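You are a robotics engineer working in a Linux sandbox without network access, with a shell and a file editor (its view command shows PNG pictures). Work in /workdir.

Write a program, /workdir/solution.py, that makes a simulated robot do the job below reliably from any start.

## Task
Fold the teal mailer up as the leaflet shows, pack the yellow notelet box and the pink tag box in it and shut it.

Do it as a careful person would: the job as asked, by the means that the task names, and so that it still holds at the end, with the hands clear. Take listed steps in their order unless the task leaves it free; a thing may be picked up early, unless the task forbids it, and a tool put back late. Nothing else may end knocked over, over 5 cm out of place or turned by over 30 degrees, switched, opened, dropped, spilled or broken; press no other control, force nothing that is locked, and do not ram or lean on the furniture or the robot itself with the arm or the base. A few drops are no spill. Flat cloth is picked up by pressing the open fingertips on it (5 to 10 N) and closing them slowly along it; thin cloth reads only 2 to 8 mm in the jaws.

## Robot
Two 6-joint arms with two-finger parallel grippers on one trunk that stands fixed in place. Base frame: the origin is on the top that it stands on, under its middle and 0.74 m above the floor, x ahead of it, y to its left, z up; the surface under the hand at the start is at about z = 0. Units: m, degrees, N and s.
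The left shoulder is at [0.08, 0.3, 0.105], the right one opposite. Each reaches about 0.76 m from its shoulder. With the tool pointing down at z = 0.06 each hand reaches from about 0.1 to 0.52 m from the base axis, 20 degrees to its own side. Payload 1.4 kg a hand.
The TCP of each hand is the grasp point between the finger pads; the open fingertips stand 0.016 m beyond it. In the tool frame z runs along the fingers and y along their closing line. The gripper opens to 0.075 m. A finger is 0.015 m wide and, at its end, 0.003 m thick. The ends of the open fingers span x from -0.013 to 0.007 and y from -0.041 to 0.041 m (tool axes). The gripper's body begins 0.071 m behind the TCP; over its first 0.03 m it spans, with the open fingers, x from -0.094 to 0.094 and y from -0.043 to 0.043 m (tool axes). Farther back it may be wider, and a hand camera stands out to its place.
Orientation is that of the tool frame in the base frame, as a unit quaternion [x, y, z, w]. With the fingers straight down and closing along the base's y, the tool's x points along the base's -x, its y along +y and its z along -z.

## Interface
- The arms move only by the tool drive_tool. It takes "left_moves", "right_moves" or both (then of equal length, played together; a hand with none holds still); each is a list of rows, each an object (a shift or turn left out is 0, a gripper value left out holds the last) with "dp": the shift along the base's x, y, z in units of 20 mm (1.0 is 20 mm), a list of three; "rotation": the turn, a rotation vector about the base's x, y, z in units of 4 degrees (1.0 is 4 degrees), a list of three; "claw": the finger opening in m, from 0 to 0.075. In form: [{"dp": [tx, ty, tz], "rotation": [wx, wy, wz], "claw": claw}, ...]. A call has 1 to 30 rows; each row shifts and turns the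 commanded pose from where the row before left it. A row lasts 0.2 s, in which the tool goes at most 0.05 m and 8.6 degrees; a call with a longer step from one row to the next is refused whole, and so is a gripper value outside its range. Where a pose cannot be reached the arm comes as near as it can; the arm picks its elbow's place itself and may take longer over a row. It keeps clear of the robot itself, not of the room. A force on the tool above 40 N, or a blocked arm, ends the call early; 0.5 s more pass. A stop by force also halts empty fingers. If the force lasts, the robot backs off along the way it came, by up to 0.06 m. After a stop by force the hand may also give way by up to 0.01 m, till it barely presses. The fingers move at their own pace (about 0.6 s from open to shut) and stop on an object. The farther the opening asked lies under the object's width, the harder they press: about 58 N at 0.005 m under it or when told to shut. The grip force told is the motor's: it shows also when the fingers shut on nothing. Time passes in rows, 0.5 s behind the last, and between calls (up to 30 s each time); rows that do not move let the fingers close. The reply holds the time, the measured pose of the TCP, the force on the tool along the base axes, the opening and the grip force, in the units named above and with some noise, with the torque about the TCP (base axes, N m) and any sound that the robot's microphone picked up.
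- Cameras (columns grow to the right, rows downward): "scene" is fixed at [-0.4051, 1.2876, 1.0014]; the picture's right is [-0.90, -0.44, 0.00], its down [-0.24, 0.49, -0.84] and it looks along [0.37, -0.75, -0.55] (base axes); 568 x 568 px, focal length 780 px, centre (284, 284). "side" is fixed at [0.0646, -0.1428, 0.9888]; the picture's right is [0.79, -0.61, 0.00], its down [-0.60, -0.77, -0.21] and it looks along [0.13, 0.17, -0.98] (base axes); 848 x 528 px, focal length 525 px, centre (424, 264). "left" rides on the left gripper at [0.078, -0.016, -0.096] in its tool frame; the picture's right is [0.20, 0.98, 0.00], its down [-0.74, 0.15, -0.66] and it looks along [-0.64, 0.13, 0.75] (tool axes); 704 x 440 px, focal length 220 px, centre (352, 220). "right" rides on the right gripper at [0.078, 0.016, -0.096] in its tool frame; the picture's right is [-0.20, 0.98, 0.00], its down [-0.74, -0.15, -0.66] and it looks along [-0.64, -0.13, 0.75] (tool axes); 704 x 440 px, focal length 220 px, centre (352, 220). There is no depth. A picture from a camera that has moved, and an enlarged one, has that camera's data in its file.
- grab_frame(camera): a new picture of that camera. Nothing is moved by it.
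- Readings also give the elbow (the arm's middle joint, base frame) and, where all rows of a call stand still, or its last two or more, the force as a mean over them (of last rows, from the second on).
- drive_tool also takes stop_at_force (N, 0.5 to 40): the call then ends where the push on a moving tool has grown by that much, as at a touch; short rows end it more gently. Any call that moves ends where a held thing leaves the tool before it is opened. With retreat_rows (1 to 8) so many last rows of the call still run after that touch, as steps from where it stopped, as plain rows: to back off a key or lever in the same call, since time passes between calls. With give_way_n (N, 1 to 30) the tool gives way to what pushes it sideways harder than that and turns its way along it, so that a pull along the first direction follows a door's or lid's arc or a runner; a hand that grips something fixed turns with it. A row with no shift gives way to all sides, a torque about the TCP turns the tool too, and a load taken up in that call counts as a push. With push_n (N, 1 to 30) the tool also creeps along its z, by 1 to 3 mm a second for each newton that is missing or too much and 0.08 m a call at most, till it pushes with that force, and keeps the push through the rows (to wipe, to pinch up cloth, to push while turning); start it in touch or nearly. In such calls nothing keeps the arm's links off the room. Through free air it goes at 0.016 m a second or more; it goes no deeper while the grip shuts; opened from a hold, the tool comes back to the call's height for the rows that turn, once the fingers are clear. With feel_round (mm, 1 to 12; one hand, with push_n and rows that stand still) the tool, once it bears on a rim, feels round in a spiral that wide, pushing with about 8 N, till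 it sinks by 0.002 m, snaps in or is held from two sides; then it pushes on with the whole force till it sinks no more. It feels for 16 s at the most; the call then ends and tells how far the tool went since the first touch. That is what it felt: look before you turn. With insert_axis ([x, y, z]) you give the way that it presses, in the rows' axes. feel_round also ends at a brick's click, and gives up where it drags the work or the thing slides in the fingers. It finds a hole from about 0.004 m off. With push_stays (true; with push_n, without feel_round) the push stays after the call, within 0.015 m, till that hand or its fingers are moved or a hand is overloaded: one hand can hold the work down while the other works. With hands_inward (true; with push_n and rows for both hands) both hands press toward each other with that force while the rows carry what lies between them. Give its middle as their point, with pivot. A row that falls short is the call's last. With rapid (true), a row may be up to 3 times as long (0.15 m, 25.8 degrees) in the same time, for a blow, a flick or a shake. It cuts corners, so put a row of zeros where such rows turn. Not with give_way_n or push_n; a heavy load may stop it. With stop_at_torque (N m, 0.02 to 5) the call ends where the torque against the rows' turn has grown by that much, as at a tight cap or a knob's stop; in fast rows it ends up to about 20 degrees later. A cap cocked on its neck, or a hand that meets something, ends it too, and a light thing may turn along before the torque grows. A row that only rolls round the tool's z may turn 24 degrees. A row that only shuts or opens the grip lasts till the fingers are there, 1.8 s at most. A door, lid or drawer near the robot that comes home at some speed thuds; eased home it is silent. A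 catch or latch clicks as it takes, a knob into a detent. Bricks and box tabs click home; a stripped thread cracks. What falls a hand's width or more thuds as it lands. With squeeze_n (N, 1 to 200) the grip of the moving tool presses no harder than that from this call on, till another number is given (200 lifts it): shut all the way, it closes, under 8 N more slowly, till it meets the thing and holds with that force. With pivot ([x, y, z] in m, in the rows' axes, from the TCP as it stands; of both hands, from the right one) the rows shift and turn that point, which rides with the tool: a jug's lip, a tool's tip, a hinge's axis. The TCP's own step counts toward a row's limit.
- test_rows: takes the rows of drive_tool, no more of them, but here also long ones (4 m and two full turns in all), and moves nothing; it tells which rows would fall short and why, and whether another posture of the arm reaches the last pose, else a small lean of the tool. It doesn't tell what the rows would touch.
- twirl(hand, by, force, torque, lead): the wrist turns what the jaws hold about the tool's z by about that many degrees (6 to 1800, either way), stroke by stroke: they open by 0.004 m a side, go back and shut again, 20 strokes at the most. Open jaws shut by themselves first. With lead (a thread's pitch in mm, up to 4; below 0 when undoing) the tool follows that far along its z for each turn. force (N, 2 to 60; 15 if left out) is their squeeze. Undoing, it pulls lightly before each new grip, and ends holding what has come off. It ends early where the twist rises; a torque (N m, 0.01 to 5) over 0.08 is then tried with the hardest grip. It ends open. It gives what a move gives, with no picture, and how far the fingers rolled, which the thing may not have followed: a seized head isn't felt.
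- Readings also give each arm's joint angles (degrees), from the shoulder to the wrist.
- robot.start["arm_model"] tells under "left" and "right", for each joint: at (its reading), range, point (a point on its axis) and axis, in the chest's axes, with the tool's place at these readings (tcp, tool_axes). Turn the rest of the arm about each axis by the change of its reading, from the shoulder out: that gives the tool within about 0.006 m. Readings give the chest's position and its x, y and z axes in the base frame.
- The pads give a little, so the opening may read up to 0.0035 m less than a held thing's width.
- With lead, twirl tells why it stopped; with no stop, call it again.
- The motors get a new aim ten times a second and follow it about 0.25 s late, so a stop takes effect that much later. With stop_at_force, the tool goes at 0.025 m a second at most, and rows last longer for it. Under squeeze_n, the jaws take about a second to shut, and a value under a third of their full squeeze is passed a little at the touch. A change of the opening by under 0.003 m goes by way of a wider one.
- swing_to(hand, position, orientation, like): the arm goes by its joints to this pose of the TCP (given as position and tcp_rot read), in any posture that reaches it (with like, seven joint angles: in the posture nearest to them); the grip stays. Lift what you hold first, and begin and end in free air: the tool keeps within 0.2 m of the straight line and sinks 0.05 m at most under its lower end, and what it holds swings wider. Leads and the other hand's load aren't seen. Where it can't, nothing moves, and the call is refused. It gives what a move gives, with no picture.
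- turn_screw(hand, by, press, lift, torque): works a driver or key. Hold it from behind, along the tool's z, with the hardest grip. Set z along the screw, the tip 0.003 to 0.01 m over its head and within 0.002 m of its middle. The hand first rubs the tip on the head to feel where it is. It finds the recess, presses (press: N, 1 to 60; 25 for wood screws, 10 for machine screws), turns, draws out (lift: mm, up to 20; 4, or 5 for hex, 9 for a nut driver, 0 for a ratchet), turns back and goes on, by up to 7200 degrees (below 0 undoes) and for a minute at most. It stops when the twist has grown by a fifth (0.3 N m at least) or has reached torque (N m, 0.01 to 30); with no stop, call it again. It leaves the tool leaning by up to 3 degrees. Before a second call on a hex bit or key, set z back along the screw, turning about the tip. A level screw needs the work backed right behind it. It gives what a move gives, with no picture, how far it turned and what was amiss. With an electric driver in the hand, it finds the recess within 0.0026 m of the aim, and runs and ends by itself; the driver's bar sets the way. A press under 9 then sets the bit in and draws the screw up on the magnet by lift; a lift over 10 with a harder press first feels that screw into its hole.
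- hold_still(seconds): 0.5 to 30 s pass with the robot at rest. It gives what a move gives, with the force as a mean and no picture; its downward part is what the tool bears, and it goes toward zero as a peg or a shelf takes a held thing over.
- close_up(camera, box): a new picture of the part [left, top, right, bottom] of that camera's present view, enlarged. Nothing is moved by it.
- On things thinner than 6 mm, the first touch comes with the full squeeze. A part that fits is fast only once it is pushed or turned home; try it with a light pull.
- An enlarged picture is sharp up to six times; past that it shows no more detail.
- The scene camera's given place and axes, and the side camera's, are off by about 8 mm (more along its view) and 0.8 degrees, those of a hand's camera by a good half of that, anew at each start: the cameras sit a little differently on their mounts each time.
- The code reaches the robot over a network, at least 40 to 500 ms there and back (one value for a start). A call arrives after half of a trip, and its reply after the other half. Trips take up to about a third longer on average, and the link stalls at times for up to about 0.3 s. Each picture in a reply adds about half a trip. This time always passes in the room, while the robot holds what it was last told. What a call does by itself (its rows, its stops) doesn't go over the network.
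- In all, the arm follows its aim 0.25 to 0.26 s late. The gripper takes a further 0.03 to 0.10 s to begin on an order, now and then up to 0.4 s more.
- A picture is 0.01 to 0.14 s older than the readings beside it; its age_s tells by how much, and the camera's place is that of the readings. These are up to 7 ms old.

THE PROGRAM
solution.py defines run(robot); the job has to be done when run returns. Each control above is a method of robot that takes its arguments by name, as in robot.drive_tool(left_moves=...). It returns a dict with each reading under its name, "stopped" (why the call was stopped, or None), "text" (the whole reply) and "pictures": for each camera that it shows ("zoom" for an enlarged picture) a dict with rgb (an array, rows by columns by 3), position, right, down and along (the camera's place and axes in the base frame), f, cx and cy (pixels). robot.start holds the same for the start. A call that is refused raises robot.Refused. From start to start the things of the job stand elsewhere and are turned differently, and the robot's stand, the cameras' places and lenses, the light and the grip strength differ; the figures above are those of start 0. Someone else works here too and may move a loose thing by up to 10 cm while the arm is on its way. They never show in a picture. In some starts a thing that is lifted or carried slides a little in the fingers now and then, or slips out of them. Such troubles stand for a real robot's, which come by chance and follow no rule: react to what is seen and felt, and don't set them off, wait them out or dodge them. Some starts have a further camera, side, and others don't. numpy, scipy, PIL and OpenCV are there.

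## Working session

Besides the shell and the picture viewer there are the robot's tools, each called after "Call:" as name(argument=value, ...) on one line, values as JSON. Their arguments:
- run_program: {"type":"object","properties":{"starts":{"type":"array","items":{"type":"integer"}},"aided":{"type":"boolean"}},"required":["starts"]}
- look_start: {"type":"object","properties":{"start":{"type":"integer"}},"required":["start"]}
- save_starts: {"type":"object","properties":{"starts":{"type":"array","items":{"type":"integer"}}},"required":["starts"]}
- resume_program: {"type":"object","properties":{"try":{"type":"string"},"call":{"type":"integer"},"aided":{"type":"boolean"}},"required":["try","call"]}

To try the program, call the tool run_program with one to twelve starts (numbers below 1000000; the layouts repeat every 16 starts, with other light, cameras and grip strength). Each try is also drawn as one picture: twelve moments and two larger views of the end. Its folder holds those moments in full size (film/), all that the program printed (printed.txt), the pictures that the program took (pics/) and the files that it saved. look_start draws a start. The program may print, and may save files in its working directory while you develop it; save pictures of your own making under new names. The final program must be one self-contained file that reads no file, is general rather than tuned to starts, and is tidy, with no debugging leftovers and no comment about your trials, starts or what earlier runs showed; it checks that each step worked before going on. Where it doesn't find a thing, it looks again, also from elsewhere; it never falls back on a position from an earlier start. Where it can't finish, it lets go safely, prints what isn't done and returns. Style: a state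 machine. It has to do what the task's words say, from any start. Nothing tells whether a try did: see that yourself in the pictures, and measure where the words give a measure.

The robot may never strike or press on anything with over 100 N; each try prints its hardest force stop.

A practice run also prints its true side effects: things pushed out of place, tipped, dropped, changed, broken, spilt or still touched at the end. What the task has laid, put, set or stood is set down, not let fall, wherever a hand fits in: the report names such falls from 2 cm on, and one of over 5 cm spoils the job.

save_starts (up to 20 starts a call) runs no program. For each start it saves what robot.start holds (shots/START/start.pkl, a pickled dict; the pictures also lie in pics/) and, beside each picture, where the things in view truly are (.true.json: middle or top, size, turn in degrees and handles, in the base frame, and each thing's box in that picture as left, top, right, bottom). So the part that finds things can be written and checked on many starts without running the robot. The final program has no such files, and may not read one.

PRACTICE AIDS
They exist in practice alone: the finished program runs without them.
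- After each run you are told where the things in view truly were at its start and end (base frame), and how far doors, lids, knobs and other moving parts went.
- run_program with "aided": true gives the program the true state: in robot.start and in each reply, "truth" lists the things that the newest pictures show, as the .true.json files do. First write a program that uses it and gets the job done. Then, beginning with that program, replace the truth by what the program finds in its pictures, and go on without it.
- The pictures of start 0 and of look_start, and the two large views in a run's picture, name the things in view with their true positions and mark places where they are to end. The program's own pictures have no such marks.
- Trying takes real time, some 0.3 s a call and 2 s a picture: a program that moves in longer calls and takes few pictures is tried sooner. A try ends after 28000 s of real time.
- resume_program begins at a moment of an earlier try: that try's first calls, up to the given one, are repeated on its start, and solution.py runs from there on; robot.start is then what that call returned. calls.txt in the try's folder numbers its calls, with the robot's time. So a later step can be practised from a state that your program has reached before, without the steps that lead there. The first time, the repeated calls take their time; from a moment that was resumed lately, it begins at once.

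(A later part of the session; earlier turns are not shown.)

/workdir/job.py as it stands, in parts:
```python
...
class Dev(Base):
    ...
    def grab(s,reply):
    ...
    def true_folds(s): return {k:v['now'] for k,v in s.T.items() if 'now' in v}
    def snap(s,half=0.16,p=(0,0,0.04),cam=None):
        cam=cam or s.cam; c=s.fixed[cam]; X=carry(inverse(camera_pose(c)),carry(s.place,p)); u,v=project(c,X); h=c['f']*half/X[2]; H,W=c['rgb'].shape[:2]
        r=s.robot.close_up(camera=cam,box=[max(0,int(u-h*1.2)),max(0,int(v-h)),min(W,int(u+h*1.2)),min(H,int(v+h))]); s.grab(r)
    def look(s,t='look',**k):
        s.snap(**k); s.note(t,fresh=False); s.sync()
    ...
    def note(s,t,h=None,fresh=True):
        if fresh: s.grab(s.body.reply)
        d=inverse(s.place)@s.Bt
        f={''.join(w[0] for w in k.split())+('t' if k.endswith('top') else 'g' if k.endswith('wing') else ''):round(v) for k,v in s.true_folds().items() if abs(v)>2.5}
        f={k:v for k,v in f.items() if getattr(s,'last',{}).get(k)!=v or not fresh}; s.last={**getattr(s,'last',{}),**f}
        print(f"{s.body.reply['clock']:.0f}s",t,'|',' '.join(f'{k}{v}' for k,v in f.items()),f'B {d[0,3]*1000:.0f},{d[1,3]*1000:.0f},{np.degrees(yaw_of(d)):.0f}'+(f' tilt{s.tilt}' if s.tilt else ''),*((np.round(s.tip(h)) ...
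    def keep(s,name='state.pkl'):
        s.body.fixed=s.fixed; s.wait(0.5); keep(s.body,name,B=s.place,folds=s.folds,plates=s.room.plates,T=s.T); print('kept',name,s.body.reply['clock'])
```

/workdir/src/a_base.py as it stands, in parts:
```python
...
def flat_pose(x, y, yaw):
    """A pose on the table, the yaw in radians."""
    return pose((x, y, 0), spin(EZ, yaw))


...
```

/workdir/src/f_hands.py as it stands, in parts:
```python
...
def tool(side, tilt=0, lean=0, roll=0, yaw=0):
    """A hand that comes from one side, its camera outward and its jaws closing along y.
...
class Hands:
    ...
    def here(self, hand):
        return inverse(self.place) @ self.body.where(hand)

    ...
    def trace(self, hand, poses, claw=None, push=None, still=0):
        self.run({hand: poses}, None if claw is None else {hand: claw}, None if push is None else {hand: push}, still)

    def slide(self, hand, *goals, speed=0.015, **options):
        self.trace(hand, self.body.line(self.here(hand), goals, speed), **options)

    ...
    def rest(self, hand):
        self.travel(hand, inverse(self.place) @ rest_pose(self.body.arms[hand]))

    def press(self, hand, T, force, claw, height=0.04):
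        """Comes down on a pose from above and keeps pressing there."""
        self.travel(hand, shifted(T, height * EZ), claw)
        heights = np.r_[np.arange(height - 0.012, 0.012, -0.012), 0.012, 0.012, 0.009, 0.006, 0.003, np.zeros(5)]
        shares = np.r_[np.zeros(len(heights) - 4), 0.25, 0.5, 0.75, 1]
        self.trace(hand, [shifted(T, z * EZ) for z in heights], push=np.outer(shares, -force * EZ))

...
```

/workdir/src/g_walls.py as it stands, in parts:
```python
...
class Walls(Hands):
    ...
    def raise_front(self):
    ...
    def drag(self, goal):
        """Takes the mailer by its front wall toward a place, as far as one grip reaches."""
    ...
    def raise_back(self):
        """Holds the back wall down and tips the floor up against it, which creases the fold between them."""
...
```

Call:
resume_program(try="runs/006_start6", call=36, aided=true)

```text
start 6: the program ran to its end; ended at 127 s after 15 calls; force stops 0; side effects: none; picture: runs/024_start6/film.png
truly, at the start (base frame, m): teal mailer middle [0.148, 0.029, 0.002], turned -102.0 degrees; yellow notelet box middle [0.258, 0.342, 0.009], turned -118.0 degrees; teal mailer inside top [0.152, 0.028, 0.003], turned -102.0 degrees; pink tag box middle [0.237, -0.314, 0.009], turned 84.0 degrees; teal mailer left lid wing middle [0.335, 0.09, 0.002], turned to 0.0 degrees (shut 90.0, open 0.0); teal mailer right lid wing middle [0.295, -0.102, 0.002], turned to 0.0 degrees (shut 90.0, open 0.0); teal mailer left back ear middle [0.253, 0.119, 0.002], turned to 0.0 degrees (shut 90.0, open 0.0); teal mailer left inner wall middle [0.185, 0.206, 0.002], turned to 0.0 degrees (shut 90.0, open 0.0); teal mailer left wall top middle [0.179, 0.175, 0.002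], turned to 0.0 degrees (shut 90.0, open 0.0); teal mailer left outer wall middle [0.172, 0.144, 0.002], turned to -0.0 degrees (shut 90.0, open 0.0); teal mailer tuck flap middle [0.393, -0.022, 0.002], turned to -0.0 degrees (shut 90.0, open 0.0); teal mailer right back ear middle [0.208, -0.096, 0.002], turned to 0.0 degrees (shut 90.0, open 0.0); mailer leaflet middle [0.556, 0.011, 0.133], turned -80.0 degrees; teal mailer lid middle [0.314, -0.006, 0.002], turned to -0.0 degrees (shut 90.0, open 0.0); teal mailer right inner wall middle [0.111, -0.149, 0.002], turned to 0.0 degrees (shut 90.0, open 0.0); teal mailer back wall middle [0.232, 0.011, 0.002], turned to -0.0 degrees (shut 90.0, open 0.0)
truly, at the end (base frame, m): teal mailer middle [0.15, 0.028, 0.002], turned -102.0 degrees; yellow notelet box middle [0.258, 0.342, 0.009], turned -118.0 degrees; teal mailer inside top [0.154, 0.028, 0.003], turned -102.0 degrees; pink tag box middle [0.237, -0.314, 0.009], turned 84.0 degrees; teal mailer left inner wall middle [0.189, 0.206, 0.002], turned to -0.0 degrees (shut 90.0, open 0.0); teal mailer left wall top middle [0.182, 0.175, 0.002], turned to -0.0 degrees (shut 90.0, open 0.0); teal mailer left outer wall middle [0.175, 0.143, 0.002], turned to 0.3 degrees (shut 90.0, open 0.0); teal mailer left back ear middle [0.256, 0.118, 0.002], turned to 0.1 degrees (shut 90.0, open 0.0); teal mailer right lid wing middle [0.295, -0.104, 0.002], turned to -0.0 degrees (shut 90.0, open 0.0); teal mailer right back ear middle [0.208, -0.097, 0.002], turned to 0.0 degrees (shut 90.0, open 0.0); teal mailer right inner wall middle [0.11, -0.149, 0.002], turned to -0.0 degrees (shut 90.0, open 0.0); teal mailer left front ear middle [0.091, 0.154, 0.002], turned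 to 0.1 degrees (shut 90.0, open 0.0); teal mailer left lid wing middle [0.337, 0.088, 0.002], turned to 0.0 degrees (shut 90.0, open 0.0); teal mailer right wall top middle [0.117, -0.118, 0.002], turned to -0.0 degrees (shut 90.0, open 0.0); teal mailer right outer wall middle [0.124, -0.086, 0.002], turned to 0.1 degrees (shut 90.0, open 0.0); teal mailer back wall middle [0.233, 0.01, 0.002], turned to 0.0 degrees (shut 90.0, open 0.0)
truly, parts that move: teal mailer left lid wing turns from 90 (shut) to 0 (open) degrees: 0 at the start, 0 to 0 on the way, 0 at the end; teal mailer right lid wing turns from 90 (shut) to 0 (open) degrees: 0 at the start, 0 to 0 on the way, -0 at the end; teal mailer left back ear turns from 90 (shut) to 0 (open) degrees: 0 at the start, 0 to 0.1 on the way, 0.1 at the end; teal mailer left inner wall turns from 90 (shut) to 0 (open) degrees: 0 at the start, 0 to 0 on the way, -0 at the end; teal mailer left wall top turns from 90 (shut) to 0 (open) degrees: 0 at the start, 0 to 0 on the way, -0 at the end; teal mailer left outer wall turns from 90 (shut) to 0 (open) degrees: -0 at the start, -0 to 0.3 on the way, 0.3 at the end; teal mailer tuck flap turns from 90 (shut) to 0 (open) degrees: -0 at the start, -0 to -0 on the way, -0 at the end; teal mailer right back ear turns from 90 (shut) to 0 (open) degrees: 0 at the start, 0 to 0 on the way, 0 at the end
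85s look |  B 0,0,0
85s plan ('left', -1, -72, 15, -20) room 16 |  B 0,0,0
97s hold |  B 0,0,0 [-59  42   0] [-1  1 19]
107s seat |  B 0,0,0 [-61 -85   5] [ -4 -10  11]
107s holder |  B 0,0,0 [-59  42   0] [-2  1 19]
113s seat 64.1 -> 47.1 z 39.7 |  B -0,2,-1 [-60  43   1] [-1  1 19]
126s look |  B 1,2,-1
126s plan ('left', -1, 25, 44) room -11 |  B 0,0,-0
126s there is no room to fold the back wall |  B 0,0,-0 [-293   55  175] [ 1  0 -2]
126s  |  B 0,0,-0 [296 184 173] [-1  0  2]
```

```bash
cd /workdir; cat > solution.py <<'E'
import sys; sys.path.insert(0,'/workdir')
from job import *
def run(robot):
  j=Dev(robot,'020_start15/state.pkl'); j.snap(0.4,cam='scene'); j.look()
  try:
    j.raise_front(); j.look(); j.keep('s1.pkl')
    goal=flat_pose(0.19,0,-np.pi/2)
    for k in range(3):
        j.drag(goal); j.look()
        if np.abs(gap(j.place,goal)[:3]).max()<0.012 and abs(gap(j.place,goal)[5])<0.08: break
    j.raise_back(); j.look()
    j.drag(flat_pose(0.215,0,-np.pi/2)); j.look()
    j.keep()
  except Trouble as e: j.note(str(e),'left'); j.note('','right')
E
```

```text
(no output)
```

Call:
resume_program(try="runs/020_start15", call=39, aided=true)

```text
start 15: the program ran to its end; ended at 127 s after 18 calls; force stops 0; side effects: none; picture: runs/025_start15/film.png
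truly, at the start (base frame, m): teal mailer middle [0.217, 0.009, 0.002], turned 87.0 degrees; yellow notelet box middle [0.201, -0.343, 0.009], turned 94.0 degrees; teal mailer inside top [0.213, 0.009, 0.003], turned 87.0 degrees; pink tag box middle [0.238, 0.41, 0.009], turned -61.0 degrees; teal mailer left front ear middle [0.295, -0.105, 0.002], turned to -0.0 degrees (shut 90.0, open 0.0); teal mailer left inner wall middle [0.207, -0.172, 0.002], turned to 0.0 degrees (shut 90.0, open 0.0); teal mailer left wall top middle [0.209, -0.14, 0.002], turned to 0.0 degrees (shut 90.0, open 0.0); teal mailer left outer wall middle [0.21, -0.108, 0.002], turned to -0.0 degrees (shut 90.0, open 0.0); teal mailer right inner wall middle [0.228, 0.191, 0.002], turned to 0.0 degrees (shut 90.0, open 0.0); teal mailer front wall middle [0.302, 0.004, 0.002], turned to 0.0 degrees (shut 90.0, open 0.0); teal mailer right wall top middle [0.226, 0.159, 0.002], turned to 0.0 degrees (shut 90.0, open 0.0); teal mailer left back ear middle [0.127, -0.096, 0.002], turned to 0.0 degrees (shut 90.0, open 0.0); second type tray middle [0.195, 0.3, -0.202], turned 90.0 degrees; teal mailer right outer wall middle [0.224, 0.126, 0.002], turned to -0.0 degrees (shut 90.0, open 0.0); teal mailer right front ear middle [0.308, 0.114, 0.002], turned to -0.0 degrees (shut 90.0, open 0.0); teal mailer right back ear middle [0.14, 0.124, 0.002], turned to 0.0 degrees (shut 90.0, open 0.0)
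truly, at the end (base frame, m): teal mailer middle [0.218, 0.009, 0.002], turned 87.0 degrees; yellow notelet box middle [0.201, -0.343, 0.009], turned 94.0 degrees; teal mailer inside top [0.214, 0.01, 0.003], turned 87.0 degrees; pink tag box middle [0.238, 0.41, 0.009], turned -61.0 degrees; teal mailer right inner wall middle [0.228, 0.191, 0.002], turned to -0.0 degrees (shut 90.0, open 0.0); teal mailer left inner wall middle [0.207, -0.172, 0.002], turned to -0.0 degrees (shut 90.0, open 0.0); teal mailer right wall top middle [0.226, 0.159, 0.002], turned to -0.0 degrees (shut 90.0, open 0.0); teal mailer left wall top middle [0.209, -0.14, 0.002], turned to -0.0 degrees (shut 90.0, open 0.0); teal mailer right outer wall middle [0.225, 0.127, 0.002], turned to 0.0 degrees (shut 90.0, open 0.0); teal mailer right front ear middle [0.308, 0.114, 0.002], turned to 0.0 degrees (shut 90.0, open 0.0); teal mailer left front ear middle [0.295, -0.105, 0.002], turned to 0.0 degrees (shut 90.0, open 0.0); teal mailer left outer wall middle [0.211, -0.108, 0.002], turned to 0.0 degrees (shut 90.0, open 0.0); teal mailer right back ear middle [0.14, 0.124, 0.002], turned to 0.0 degrees (shut 90.0, open 0.0); teal mailer left back ear middle [0.127, -0.095, 0.002], turned to 0.0 degrees (shut 90.0, open 0.0); teal mailer right lid wing middle [0.053, 0.117, 0.002], turned to 0.0 degrees (shut 90.0, open 0.0); teal mailer front wall middle [0.303, 0.004, 0.002], turned to 0.0 degrees (shut 90.0, open 0.0)
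truly, parts that move: teal mailer left front ear turns from 90 (shut) to 0 (open) degrees: -0 at the start, -0 to -0 on the way, 0 at the end; teal mailer left inner wall turns from 90 (shut) to 0 (open) degrees: 0 at the start, 0 to 0 on the way, -0 at the end; teal mailer left wall top turns from 90 (shut) to 0 (open) degrees: 0 at the start, 0 to 0 on the way, -0 at the end; teal mailer left outer wall turns from 90 (shut) to 0 (open) degrees: -0 at the start, -0 to -0 on the way, 0 at the end; teal mailer right inner wall turns from 90 (shut) to 0 (open) degrees: 0 at the start, 0 to 0 on the way, -0 at the end; teal mailer front wall turns from 90 (shut) to 0 (open) degrees: 0 at the start, 0 to 0 on the way, 0 at the end; teal mailer right wall top turns from 90 (shut) to 0 (open) degrees: 0 at the start, 0 to 0 on the way, -0 at the end; teal mailer left back ear turns from 90 (shut) to 0 (open) degrees: 0 at the start, 0 to 0 on the way, 0 at the end
82s look |  B 0,0,-0
82s plan ('left', 1, 28, 0, 0) room 20 |  B 0,0,-0
97s hold |  B 0,-1,-0 [27 30  2] [-1  4 21]
106s seat |  B 0,-1,-0 [ 27 -72   5] [-1 -9  6]
106s holder |  B 0,-1,-0 [27 30  2] [-1  4 21]
111s seat 52.6 -> 25.8 z 25.8 |  B 0,-1,-0 [27 30  2] [ 0  4 20]
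124s look |  B 0,-1,-0
kept s1.pkl 125.1
127s drag left [-1, 0, 0] 0.020/37 |  B 0,0,0
127s there is no room to take the front wall |  B 0,0,0 [292 -33 171] [ 0  1 -3]
127s  |  B 0,0,0 [-307  -69  170] [ 1 -1 -1]
```

```bash
cd /workdir; cat > solution.py <<'E'
import sys; sys.path.insert(0,'/workdir')
from job import *
def run(robot):
  j=Dev(robot,'020_start15/state.pkl'); j.look()
  hand,side,u,tilt,yaw='left',1,28,0,0
  j.rest(hand); j.press('right',at((u,30,2),tool(-1,32,-12)),15,0.0)
  fold=np.array([u,-END_FOLD,0]); out=-EY
  def cam(): r=robot.grab_frame(camera='left'); j.grab(r)
  cam()
  for opening,lean in ((0.075,5),(0.06,5),(0.075,9)):
    R=tool(side,tilt,lean)
    pad=lambda a,r: at(fold+r*(out*cos(a)+EZ*sin(a))-2*EZ,R,out,opening)
    def say(t): 
        j.grab(j.body.reply); T=j.here(hand); print(t,j.tip(hand,out)-fold,'lean %.1f'%np.degrees(np.arctan2(T[1,2],-T[2,2])),j.place[:3,:3].T@j.body.arms[hand].force,j.true_folds().get('front wall'),j.body.arms[hand].width)
    j.press(hand,pad(0,66),3,opening); say('down'); cam()
    j.trace(hand,[pad(0,58+d) for d in (6,4,2,0,0,0)],push=np.outer([0.3,0.5,0.7,0.9,1,1],-9*out)-2*EZ,still=1); say('seat'); cam()
    r=(j.tip(hand,out)-fold)@out
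    for A in ([0,0],[1,2,3],[4,5,6],[8,10,12],[14,16]):
        j.trace(hand,[pad(a,r) for a in A],still=1,push=[EZ-9*(out*cos(a)+EZ*sin(a)/2) for a in A]); say(str(A))
    j.slide(hand,pad(25,75))
E
```

```text
(no output)
```

Call:
resume_program(try="runs/020_start15", call=39, aided=true)

```text
start 15: the program ran to its end; ended at 138 s after 38 calls; force stops 0; side effects: order box is still touched; picture: runs/026_start15/film.png
truly, at the start (base frame, m): teal mailer middle [0.217, 0.009, 0.002], turned 87.0 degrees; yellow notelet box middle [0.201, -0.343, 0.009], turned 94.0 degrees; teal mailer inside top [0.213, 0.009, 0.003], turned 87.0 degrees; pink tag box middle [0.238, 0.41, 0.009], turned -61.0 degrees; teal mailer left front ear middle [0.295, -0.105, 0.002], turned to -0.0 degrees (shut 90.0, open 0.0); teal mailer left inner wall middle [0.207, -0.172, 0.002], turned to 0.0 degrees (shut 90.0, open 0.0); teal mailer left wall top middle [0.209, -0.14, 0.002], turned to 0.0 degrees (shut 90.0, open 0.0); teal mailer left outer wall middle [0.21, -0.108, 0.002], turned to -0.0 degrees (shut 90.0, open 0.0); teal mailer right inner wall middle [0.228, 0.191, 0.002], turned to 0.0 degrees (shut 90.0, open 0.0); teal mailer front wall middle [0.302, 0.004, 0.002], turned to 0.0 degrees (shut 90.0, open 0.0); teal mailer right wall top middle [0.226, 0.159, 0.002], turned to 0.0 degrees (shut 90.0, open 0.0); teal mailer left back ear middle [0.127, -0.096, 0.002], turned to 0.0 degrees (shut 90.0, open 0.0); second type tray middle [0.195, 0.3, -0.202], turned 90.0 degrees; teal mailer right outer wall middle [0.224, 0.126, 0.002], turned to -0.0 degrees (shut 90.0, open 0.0); teal mailer right front ear middle [0.308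, 0.114, 0.002], turned to -0.0 degrees (shut 90.0, open 0.0); teal mailer right back ear middle [0.14, 0.124, 0.002], turned to 0.0 degrees (shut 90.0, open 0.0)
truly, at the end (base frame, m): teal mailer middle [0.218, 0.011, 0.002], turned 87.0 degrees; yellow notelet box middle [0.201, -0.343, 0.009], turned 94.0 degrees; teal mailer inside top [0.214, 0.011, 0.003], turned 87.0 degrees; pink tag box middle [0.238, 0.41, 0.009], turned -61.0 degrees; teal mailer front wall middle [0.303, 0.006, 0.002], turned to 0.1 degrees (shut 90.0, open 0.0); teal mailer back wall middle [0.132, 0.015, 0.002], turned to 0.0 degrees (shut 90.0, open 0.0); teal mailer right front ear middle [0.307, 0.116, 0.002], turned to 0.0 degrees (shut 90.0, open 0.0); teal mailer right outer wall middle [0.224, 0.128, 0.002], turned to 0.0 degrees (shut 90.0, open 0.0); teal mailer right back ear middle [0.139, 0.125, 0.002], turned to 0.0 degrees (shut 90.0, open 0.0); teal mailer left back ear middle [0.128, -0.094, 0.002], turned to 0.0 degrees (shut 90.0, open 0.0); teal mailer left outer wall middle [0.211, -0.107, 0.002], turned to 0.0 degrees (shut 90.0, open 0.0); teal mailer right wall top middle [0.226, 0.16, 0.002], turned to -0.0 degrees (shut 90.0, open 0.0); teal mailer lid middle [0.048, 0.02, 0.002], turned to -0.0 degrees (shut 90.0, open 0.0); teal mailer left front ear middle [0.296, -0.103, 0.002], turned to -0.0 degrees (shut 90.0, open 0.0); teal mailer right lid wing middle [0.053, 0.118, 0.002], turned to 0.0 degrees (shut 90.0, open 0.0); teal mailer left wall top middle [0.209, -0.139, 0.002], turned to -0.0 degrees (shut 90.0, open 0.0)
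truly, parts that move: teal mailer left front ear turns from 90 (shut) to 0 (open) degrees: -0 at the start, -0 to -0 on the way, -0 at the end; teal mailer left inner wall turns from 90 (shut) to 0 (open) degrees: 0 at the start, 0 to 0 on the way, 0 at the end; teal mailer left wall top turns from 90 (shut) to 0 (open) degrees: 0 at the start, 0 to 0 on the way, -0 at the end; teal mailer left outer wall turns from 90 (shut) to 0 (open) degrees: -0 at the start, -0 to -0 on the way, 0 at the end; teal mailer right inner wall turns from 90 (shut) to 0 (open) degrees: 0 at the start, 0 to 0 on the way, -0 at the end; teal mailer front wall turns from 90 (shut) to 0 (open) degrees: 0 at the start, 0 to 6 on the way, 0.1 at the end; teal mailer right wall top turns from 90 (shut) to 0 (open) degrees: 0 at the start, 0 to 0 on the way, -0 at the end; teal mailer left back ear turns from 90 (shut) to 0 (open) degrees: 0 at the start, 0 to 0 on the way, 0 at the end
82s look |  B 0,0,-0
down [  0.1 -68.9   1.3] lean 4.2 [-1.4  1.1  7.7] 0.0 0.0746
seat [ -1.8 -52.8   1.3] lean 5.7 [-1.1 -9.2  6.4] -0.0 0.0746
[0, 0] [ -1.4 -52.4   1.4] lean 5.1 [ -2.3 -10.    3. ] -0.0 0.0746
[1, 2, 3] [ -2.  -52.1   1.4] lean 5.0 [ 1.2 -8.3 -1.8] 0.1 0.0746
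[4, 5, 6] [ -1.6 -52.2   3.4] lean 5.1 [-0.9 -6.2 -1.9] 2.4 0.0746
[8, 10, 12] [ -1.2 -52.1   4.9] lean 5.2 [-1.6 -7.2 -2.2] 3.4 0.0746
[14, 16] [ -1.7 -52.3   7.5] lean 5.2 [-0.2 -7.1 -2.7] 5.8 0.0746
down [ -0.3 -68.1   1.5] lean 4.1 [-0.9  0.4  8.4] 0.0 0.0593
seat [ -2.3 -52.7   1.8] lean 5.7 [-1.6 -9.9  4.4] 0.0 0.0604
[0, 0] [ -2.4 -51.8   1.7] lean 5.2 [ -2.4 -10.2   3.3] -0.0 0.0604
[1, 2, 3] [ -2.3 -51.6   1.6] lean 5.2 [-0.8 -6.6 -0.7] 0.0 0.0603
[4, 5, 6] [ -2.6 -52.1   5.3] lean 5.2 [-1.  -5.  -1.4] 3.6 0.0603
[8, 10, 12] [ -2.  -51.8   7.4] lean 5.3 [-0.5 -7.7 -2. ] 6.0 0.0603
[14, 16] [ -2.2 -51.7   8.3] lean 5.3 [ -0.9 -10.3  -2.1] 6.0 0.0607
down [ -3.  -64.6   1.1] lean 9.2 [-0.4 -0.5  9.6] 0.1 0.0745
seat [ -3.1 -52.    1.5] lean 9.4 [-2.2 -9.7  5.3] 0.1 0.0749
[0, 0] [ -3.3 -51.7   1.7] lean 9.0 [ -2.4 -10.1   2.7] 0.1 0.0749
[1, 2, 3] [ -3.2 -51.9   1.5] lean 8.9 [ 0.  -7.7 -1.3] 0.1 0.0749
[4, 5, 6] [ -2.9 -51.7   5. ] lean 9.1 [ 0.2 -5.5 -1.2] 3.4 0.0749
[8, 10, 12] [ -2.7 -51.8   6.9] lean 9.1 [-0.  -7.1 -2.1] 5.5 0.0749
[14, 16] [ -3.2 -51.9   7.8] lean 9.1 [-1.3 -9.9 -1.6] 5.6 0.0749
```

```bash
cd /workdir && ls && wc -l src/*.py lab.py job.py && cat src/a_base.py src/b_arm.py
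```

```text
__pycache__
cal0.py
chk.py
d1.py
d2.py
d3.py
d4.py
d5.py
dev.py
fr.py
fr2.py
geo.py
job.py
kin.py
lab.py
m.py
off.py
pics
rect.py
runs
shots
shp.py
solution.py
src
start0
top.py
v
vis.py
  103 src/a_base.py
  220 src/b_arm.py
   81 src/c_mailer.py
  167 src/d_room.py
  108 src/f_hands.py
  197 src/g_walls.py
   50 lab.py
   39 job.py
  965 total
import cv2
import numpy as np
from scipy.ndimage import map_coordinates
from scipy.spatial.transform import Rotation

HANDS = ("left", "right")
MM = 0.001
EX, EY, EZ = np.eye(3)


class Trouble(Exception):
    """A step could not be done."""


# ---------------------------------------------------------------- geometry

def unit(v):
    v = np.asarray(v, float)
    return v / (np.linalg.norm(v) + 1e-12)


def spin(axis, angle):
    """Rotation about a unit axis, the angle in radians."""
    x, y, z = axis
    c, s = np.cos(angle), np.sin(angle)
    t = 1 - c
    return np.array([[t * x * x + c, t * x * y - s * z, t * x * z + s * y],
                     [t * x * y + s * z, t * y * y + c, t * y * z - s * x],
                     [t * x * z - s * y, t * y * z + s * x, t * z * z + c]])


def turn(axis, degrees):
    return spin(axis, np.radians(degrees))


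def exp_rot(v):
    return spin(unit(v), np.linalg.norm(v))


def log_rot(R):
    v = 0.5 * np.array([R[2, 1] - R[1, 2], R[0, 2] - R[2, 0], R[1, 0] - R[0, 1]])
    s, c = np.linalg.norm(v), 0.5 * (np.trace(R) - 1)
    if c < -0.99:
        return Rotation.from_matrix(R).as_rotvec()
    return v if s < 1e-9 else v * np.arctan2(s, c) / s


def pose(p=(0, 0, 0), R=np.eye(3)):
    T = np.eye(4)
    T[:3, :3], T[:3, 3] = R, p
    return T


def inverse(T):
    return pose(-T[:3, :3].T @ T[:3, 3], T[:3, :3].T)


def carry(T, points):
    return np.asarray(points) @ T[:3, :3].T + T[:3, 3]


def flat_pose(x, y, yaw):
    """A pose on the table, the yaw in radians."""
    return pose((x, y, 0), spin(EZ, yaw))


def yaw_of(T):
    return np.arctan2(T[1, 0], T[0, 0])


def gap(A, B):
    """Shift and rotation vector that lead from pose A to pose B."""
    return np.r_[B[:3, 3] - A[:3, 3], log_rot(B[:3, :3] @ A[:3, :3].T)]


def blend(A, B, share):
    g = gap(A, B) * share
    return pose(A[:3, 3] + g[:3], exp_rot(g[3:]) @ A[:3, :3])


def shifted(T, d):
    return pose(T[:3, 3] + d, T[:3, :3])


def cross(a, b):
    """Cross product over the last axis."""
    return np.stack([a[..., 1] * b[..., 2] - a[..., 2] * b[..., 1],
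                     a[..., 2] * b[..., 0] - a[..., 0] * b[..., 2],
                     a[..., 0] * b[..., 1] - a[..., 1] * b[..., 0]], -1)


def camera_pose(picture):
    R = np.stack([picture["right"], picture["down"], picture["along"]], 1)
    U, _, V = np.linalg.svd(R)
    return pose(picture["position"], U @ V)


def project(picture, X):
    """Pixels of points given in the camera's frame."""
    z = np.maximum(X[..., 2], 1e-3)
    return np.stack([picture["cx"] + picture["f"] * X[..., 0] / z,
                     picture["cy"] + picture["f"] * X[..., 1] / z], -1)


# ---------------------------------------------------------------- arms

JOINTS = [0, 1, 3, 4, 5, 6]
TIP = 0.016                                  # fingertips beyond the TCP
STIFFNESS = np.array([80.0, 80.0, 80.0, 10.0, 10.0, 10.0])
TIP_POINT = np.array([-0.0015, 0, TIP])
FRICTION = np.radians([0.55, 0.9, 1.1, 1.3, 1.25, 1.25])

# What the readings miss: joint offsets, base shift, sag, backlash and the camera's mount.
OFFSET, BASE, SAG, LASH, MOUNT = slice(0, 6), slice(6, 9), slice(9, 15), slice(15, 21), slice(21, 27)
ERROR_SPREAD = np.r_[np.radians([1.5, 1.0, 1.0, 3.0, 2.0, 2.5]), [0.012] * 3,
                     np.radians([0.001, 0.05, 0.1, 0.5, 0.5, 0.5]), np.radians([0.08] * 6),
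                     [0.003] * 3, np.radians([0.5] * 3)]
ERROR_MEAN = np.r_[np.zeros(9), np.radians([0, 0.02, 0.0, 0.5, 0.6, 0.3]),
                   -np.radians([0.1, 0.03, 0.05, 0.15, 0.17, 0.25]), np.zeros(6)]


class Arm:
    """Kinematics of one arm, as read and as it truly stands."""

    def __init__(self, start, hand):
        model, chest = start["arm_model"][hand], np.array(start["chest position"])
        self.hand = hand
        self.zero = np.radians(model["at"])[JOINTS]
        self.limits = np.radians(model["range"])[JOINTS]
        self.points = np.array(model["point"])[JOINTS] + chest
        self.axes = np.array([unit(a) for a in np.array(model["axis"])[JOINTS]])
        U, _, V = np.linalg.svd(np.array(model["tool_axes"]).T)
        self.tool = pose(np.array(model["tcp"]) + chest, U @ V)
        self.foot = self.points[0] * [1, 1, 0]
        self.error = ERROR_MEAN.copy()
        self.heading = np.zeros(6)           # which way each joint last went, -1 to 1
        self.friction = FRICTION.copy()
        self.bias = np.zeros(6)
        self.command = None
        self.claw = start[hand + "_grip_width"]
        self.q = self.aim = self.zero.copy()
        self.read(start)
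        self.mount = inverse(self.chain(self.q)[0]) @ camera_pose(start["pictures"][hand])

    def read(self, reply):
        h = self.hand
        q = np.radians(reply[h + "_joint angles"])[JOINTS]
        self.q = q
        self.width = reply[h + "_grip_width"]
        self.force = np.array(reply[h + "_contact_force"])

    def chain(self, q):
        """The tool's pose, and a point and the axis of each joint."""
        R, t = np.eye(3), np.zeros(3)
        points, axes = np.empty((6, 3)), np.empty((6, 3))
        for j, angle in enumerate(q - self.zero):
            points[j], axes[j] = R @ self.points[j] + t, R @ self.axes[j]
            R = R @ spin(self.axes[j], angle)
            t = points[j] - R @ self.points[j]
        return pose(t, R) @ self.tool, points, axes

    def weight(self, q):
        """Rough gravity torque at each joint."""
        T, P, A = self.chain(q)
        centres = np.array([P[0], (P[1] + P[2]) / 2, (P[2] + P[3]) / 2, P[4], P[5], carry(T, (-0.04, 0, -0.09))])
        loads = -9.81 * np.array([0, 1.2, 1.0, 0.45, 0.4, 0.6])
        total = np.cumsum(loads[::-1])[::-1]
        lever = np.cumsum((centres * loads[:, None])[::-1], 0)[::-1] - P * total[:, None]
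        return A[:, 0] * lever[:, 1] - A[:, 1] * lever[:, 0]

    def bend(self, q, heading):
        e = self.error
        return e[OFFSET] + e[SAG] * self.weight(q) + e[LASH] * heading

    def true_pose(self, q=None, heading=None):
        q = self.q if q is None else q
        heading = self.heading if heading is None else heading
        return shifted(self.chain(q + self.bend(q, heading))[0], self.error[BASE])

    def true_mount(self):
        e = self.error[MOUNT]
        return self.mount @ pose(e[:3], exp_rot(e[3:]))

    def solve(self, goal, q):
        """Joint angles near q for a pose as read, and what is left of the miss."""
        q = q.copy()
        for _ in range(40):
            T, P, A = self.chain(q)
            miss = gap(T, goal)
            if np.abs(miss).max() < 2e-5:
                break
            J = np.vstack([cross(A, T[:3, 3] - P).T, A.T])
            step = np.linalg.solve(J.T @ J + 1e-6 * np.eye(6), J.T @ miss)
            q += step * min(1, 0.4 / np.abs(step).max())
        return q, np.abs(miss).max()

    def seed(self, goal):
        """A posture with the elbow up from which to solve for a pose."""
        wrist = carry(goal, (-0.044, 0, -0.17)) - self.foot
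        return np.r_[np.arctan2(wrist[1], wrist[0]) * self.axes[0, 2], np.radians([15, 95, 55, 90, 0])]

    def reach(self, goal, q=None):
        """Readings at which the tool truly stands at the goal, and the miss."""
        q = self.seed(goal) if q is None else q + self.error[OFFSET]
        bent, miss = self.solve(shifted(goal, -self.error[BASE]), q)
        bent[5] = (bent[5] + np.pi) % (2 * np.pi) - np.pi
        return bent - self.bend(bent - self.error[OFFSET], 0), miss

    def sweep(self, first, last, speed=0.035, swivel=7.0):
        """True poses, one a row, along which the joints turn evenly between two postures."""
        rough = [self.true_pose(q, 0) for q in np.linspace(first, last, 7)]
        steps = 6 * np.array([gap(a, b) for a, b in zip(rough, rough[1:])])
        n = int(max(np.linalg.norm(steps[:, :3], axis=1).max() / speed,
                    np.degrees(np.linalg.norm(steps[:, 3:], axis=1).max()) / swivel)) + 1
        return [self.true_pose(q, 0) for q in np.linspace(first, last, n + 1)[1:]]

    def torques(self, q, force):
        """Joint torques that make the fingertips push with this force."""
        T, P, A = self.chain(q)
        return cross(A, carry(T, TIP_POINT) - P) @ force

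    def slack(self, q):
        """Degrees to the nearest end of a joint's range."""
        return np.degrees(np.minimum(q - self.limits[:, 0], self.limits[:, 1] - q).min())


class Body:
    """Drives both arms along true poses, leading each joint by its friction."""

    def __init__(self, robot):
        self.robot = robot
        self.arms = {h: Arm(robot.start, h) for h in HANDS}
        self.reply = robot.start

    def take(self, reply):
        self.reply = reply
        for arm in self.arms.values():
            before = arm.q
            arm.read(reply)
            if arm.command is None:
                arm.heading = np.clip(arm.heading + (arm.q - before) / np.radians(0.3), -1, 1)
        return reply

    def where(self, hand):
        return self.arms[hand].true_pose()

    def swing(self, hand, goal):
        arm = self.arms[hand]
        q, _ = arm.reach(goal)
        T = arm.chain(q)[0]
        arm.command = None
        self.take(self.robot.swing_to(hand=hand, position=T[:3, 3].tolist(),
                                      orientation=Rotation.from_matrix(T[:3, :3]).as_quat().tolist(),
                                      like=np.insert(np.degrees(q), 2, 0).tolist()))
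        arm.command, arm.aim = T, q

    def follow(self, paths, claws=None, still=0, pushes=None, **options):
        """Runs lists of true poses, one pose a row. Returns why it ended early, or None."""
        claws, pushes = claws or {}, pushes or {}
        count = max(len(p) for p in paths.values())
        plans = {}
        for hand, path in paths.items():
            arm = self.arms[hand]
            q, heading, plan = arm.q, arm.heading, []
            for k in range(count):
                goal, miss = arm.reach(path[min(k, len(path) - 1)], q)
                if miss > 1e-3:
                    raise Trouble(f"the {hand} hand cannot reach")
                heading = np.clip(heading + (goal - q) / np.radians(0.15), -1, 1)
                q = goal
                aim = q + (arm.friction - arm.error[LASH]) * heading - arm.bias
                if hand in pushes:
                    push = np.atleast_2d(pushes[hand])
                    aim = aim + arm.torques(q, push[min(k, len(push) - 1)]) / STIFFNESS
                aim = np.clip(aim, arm.limits[:, 0] + 0.01, arm.limits[:, 1] - 0.01)
                plan.append((arm.chain(aim)[0], heading, aim))
            plans[hand] = plan
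        rows, states = {h: [] for h in paths}, {h: [] for h in paths}
        last = {h: self.arms[h].command for h in paths}
        for k in range(count + still):
            steps = {h: gap(last[h], plans[h][min(k, count - 1)][0]) for h in paths}
            parts = max(int(max(np.linalg.norm(s[:3]) / 0.048, np.linalg.norm(s[3:]) / 0.147)) + 1
                        for s in steps.values())
            for hand, step in steps.items():
                row = {"dp": (step[:3] / parts / 0.02).tolist(),
                       "rotation": (np.degrees(step[3:]) / parts / 4).tolist()}
                if hand in claws:
                    claw = np.atleast_1d(claws[hand])
                    row["claw"] = self.arms[hand].claw = float(claw[min(k, len(claw) - 1)])
                state = plans[hand][min(k, count - 1)]
                rows[hand] += [row] * parts
                states[hand] += [(blend(last[hand], state[0], (i + 1) / parts),) + state[1:] for i in range(parts)]
                last[hand] = state[0]
        total = len(next(iter(rows.values())))
        size = -(-total // -(-total // 30))
        for first in range(0, total, size):
            reply = self.take(self.robot.drive_tool(
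                **{h + "_moves": r[first:first + size] for h, r in rows.items()}, **options))
            for hand in paths:
                arm = self.arms[hand]
                arm.command, arm.heading, arm.aim = states[hand][min(first + size, total) - 1]
            short = [k + ": " + reply[k] for k in reply if "out of reach" in k]
            if reply["stopped"] or short:
                for hand in HANDS if reply["stopped"] else paths:
                    arm = self.arms[hand]
                    arm.command, arm.aim = arm.chain(arm.q)[0], arm.q
                return reply["stopped"] or short[0]
        return None

    @staticmethod
    def line(here, goals, speed, swivel=6.0):
        """Poses along straight lines through the goals; speed in m and swivel in degrees a row."""
        path = []
        for goal in goals:
            g = gap(here, goal)
            n = int(max(np.linalg.norm(g[:3]) / speed, np.degrees(np.linalg.norm(g[3:])) / swivel)) + 1
            path += [blend(here, goal, (k + 1) / n) for k in range(n)]
            here = goal
        return path

    def picture(self, camera):
        return self.robot.grab_frame(camera=camera)["pictures"][camera]
```

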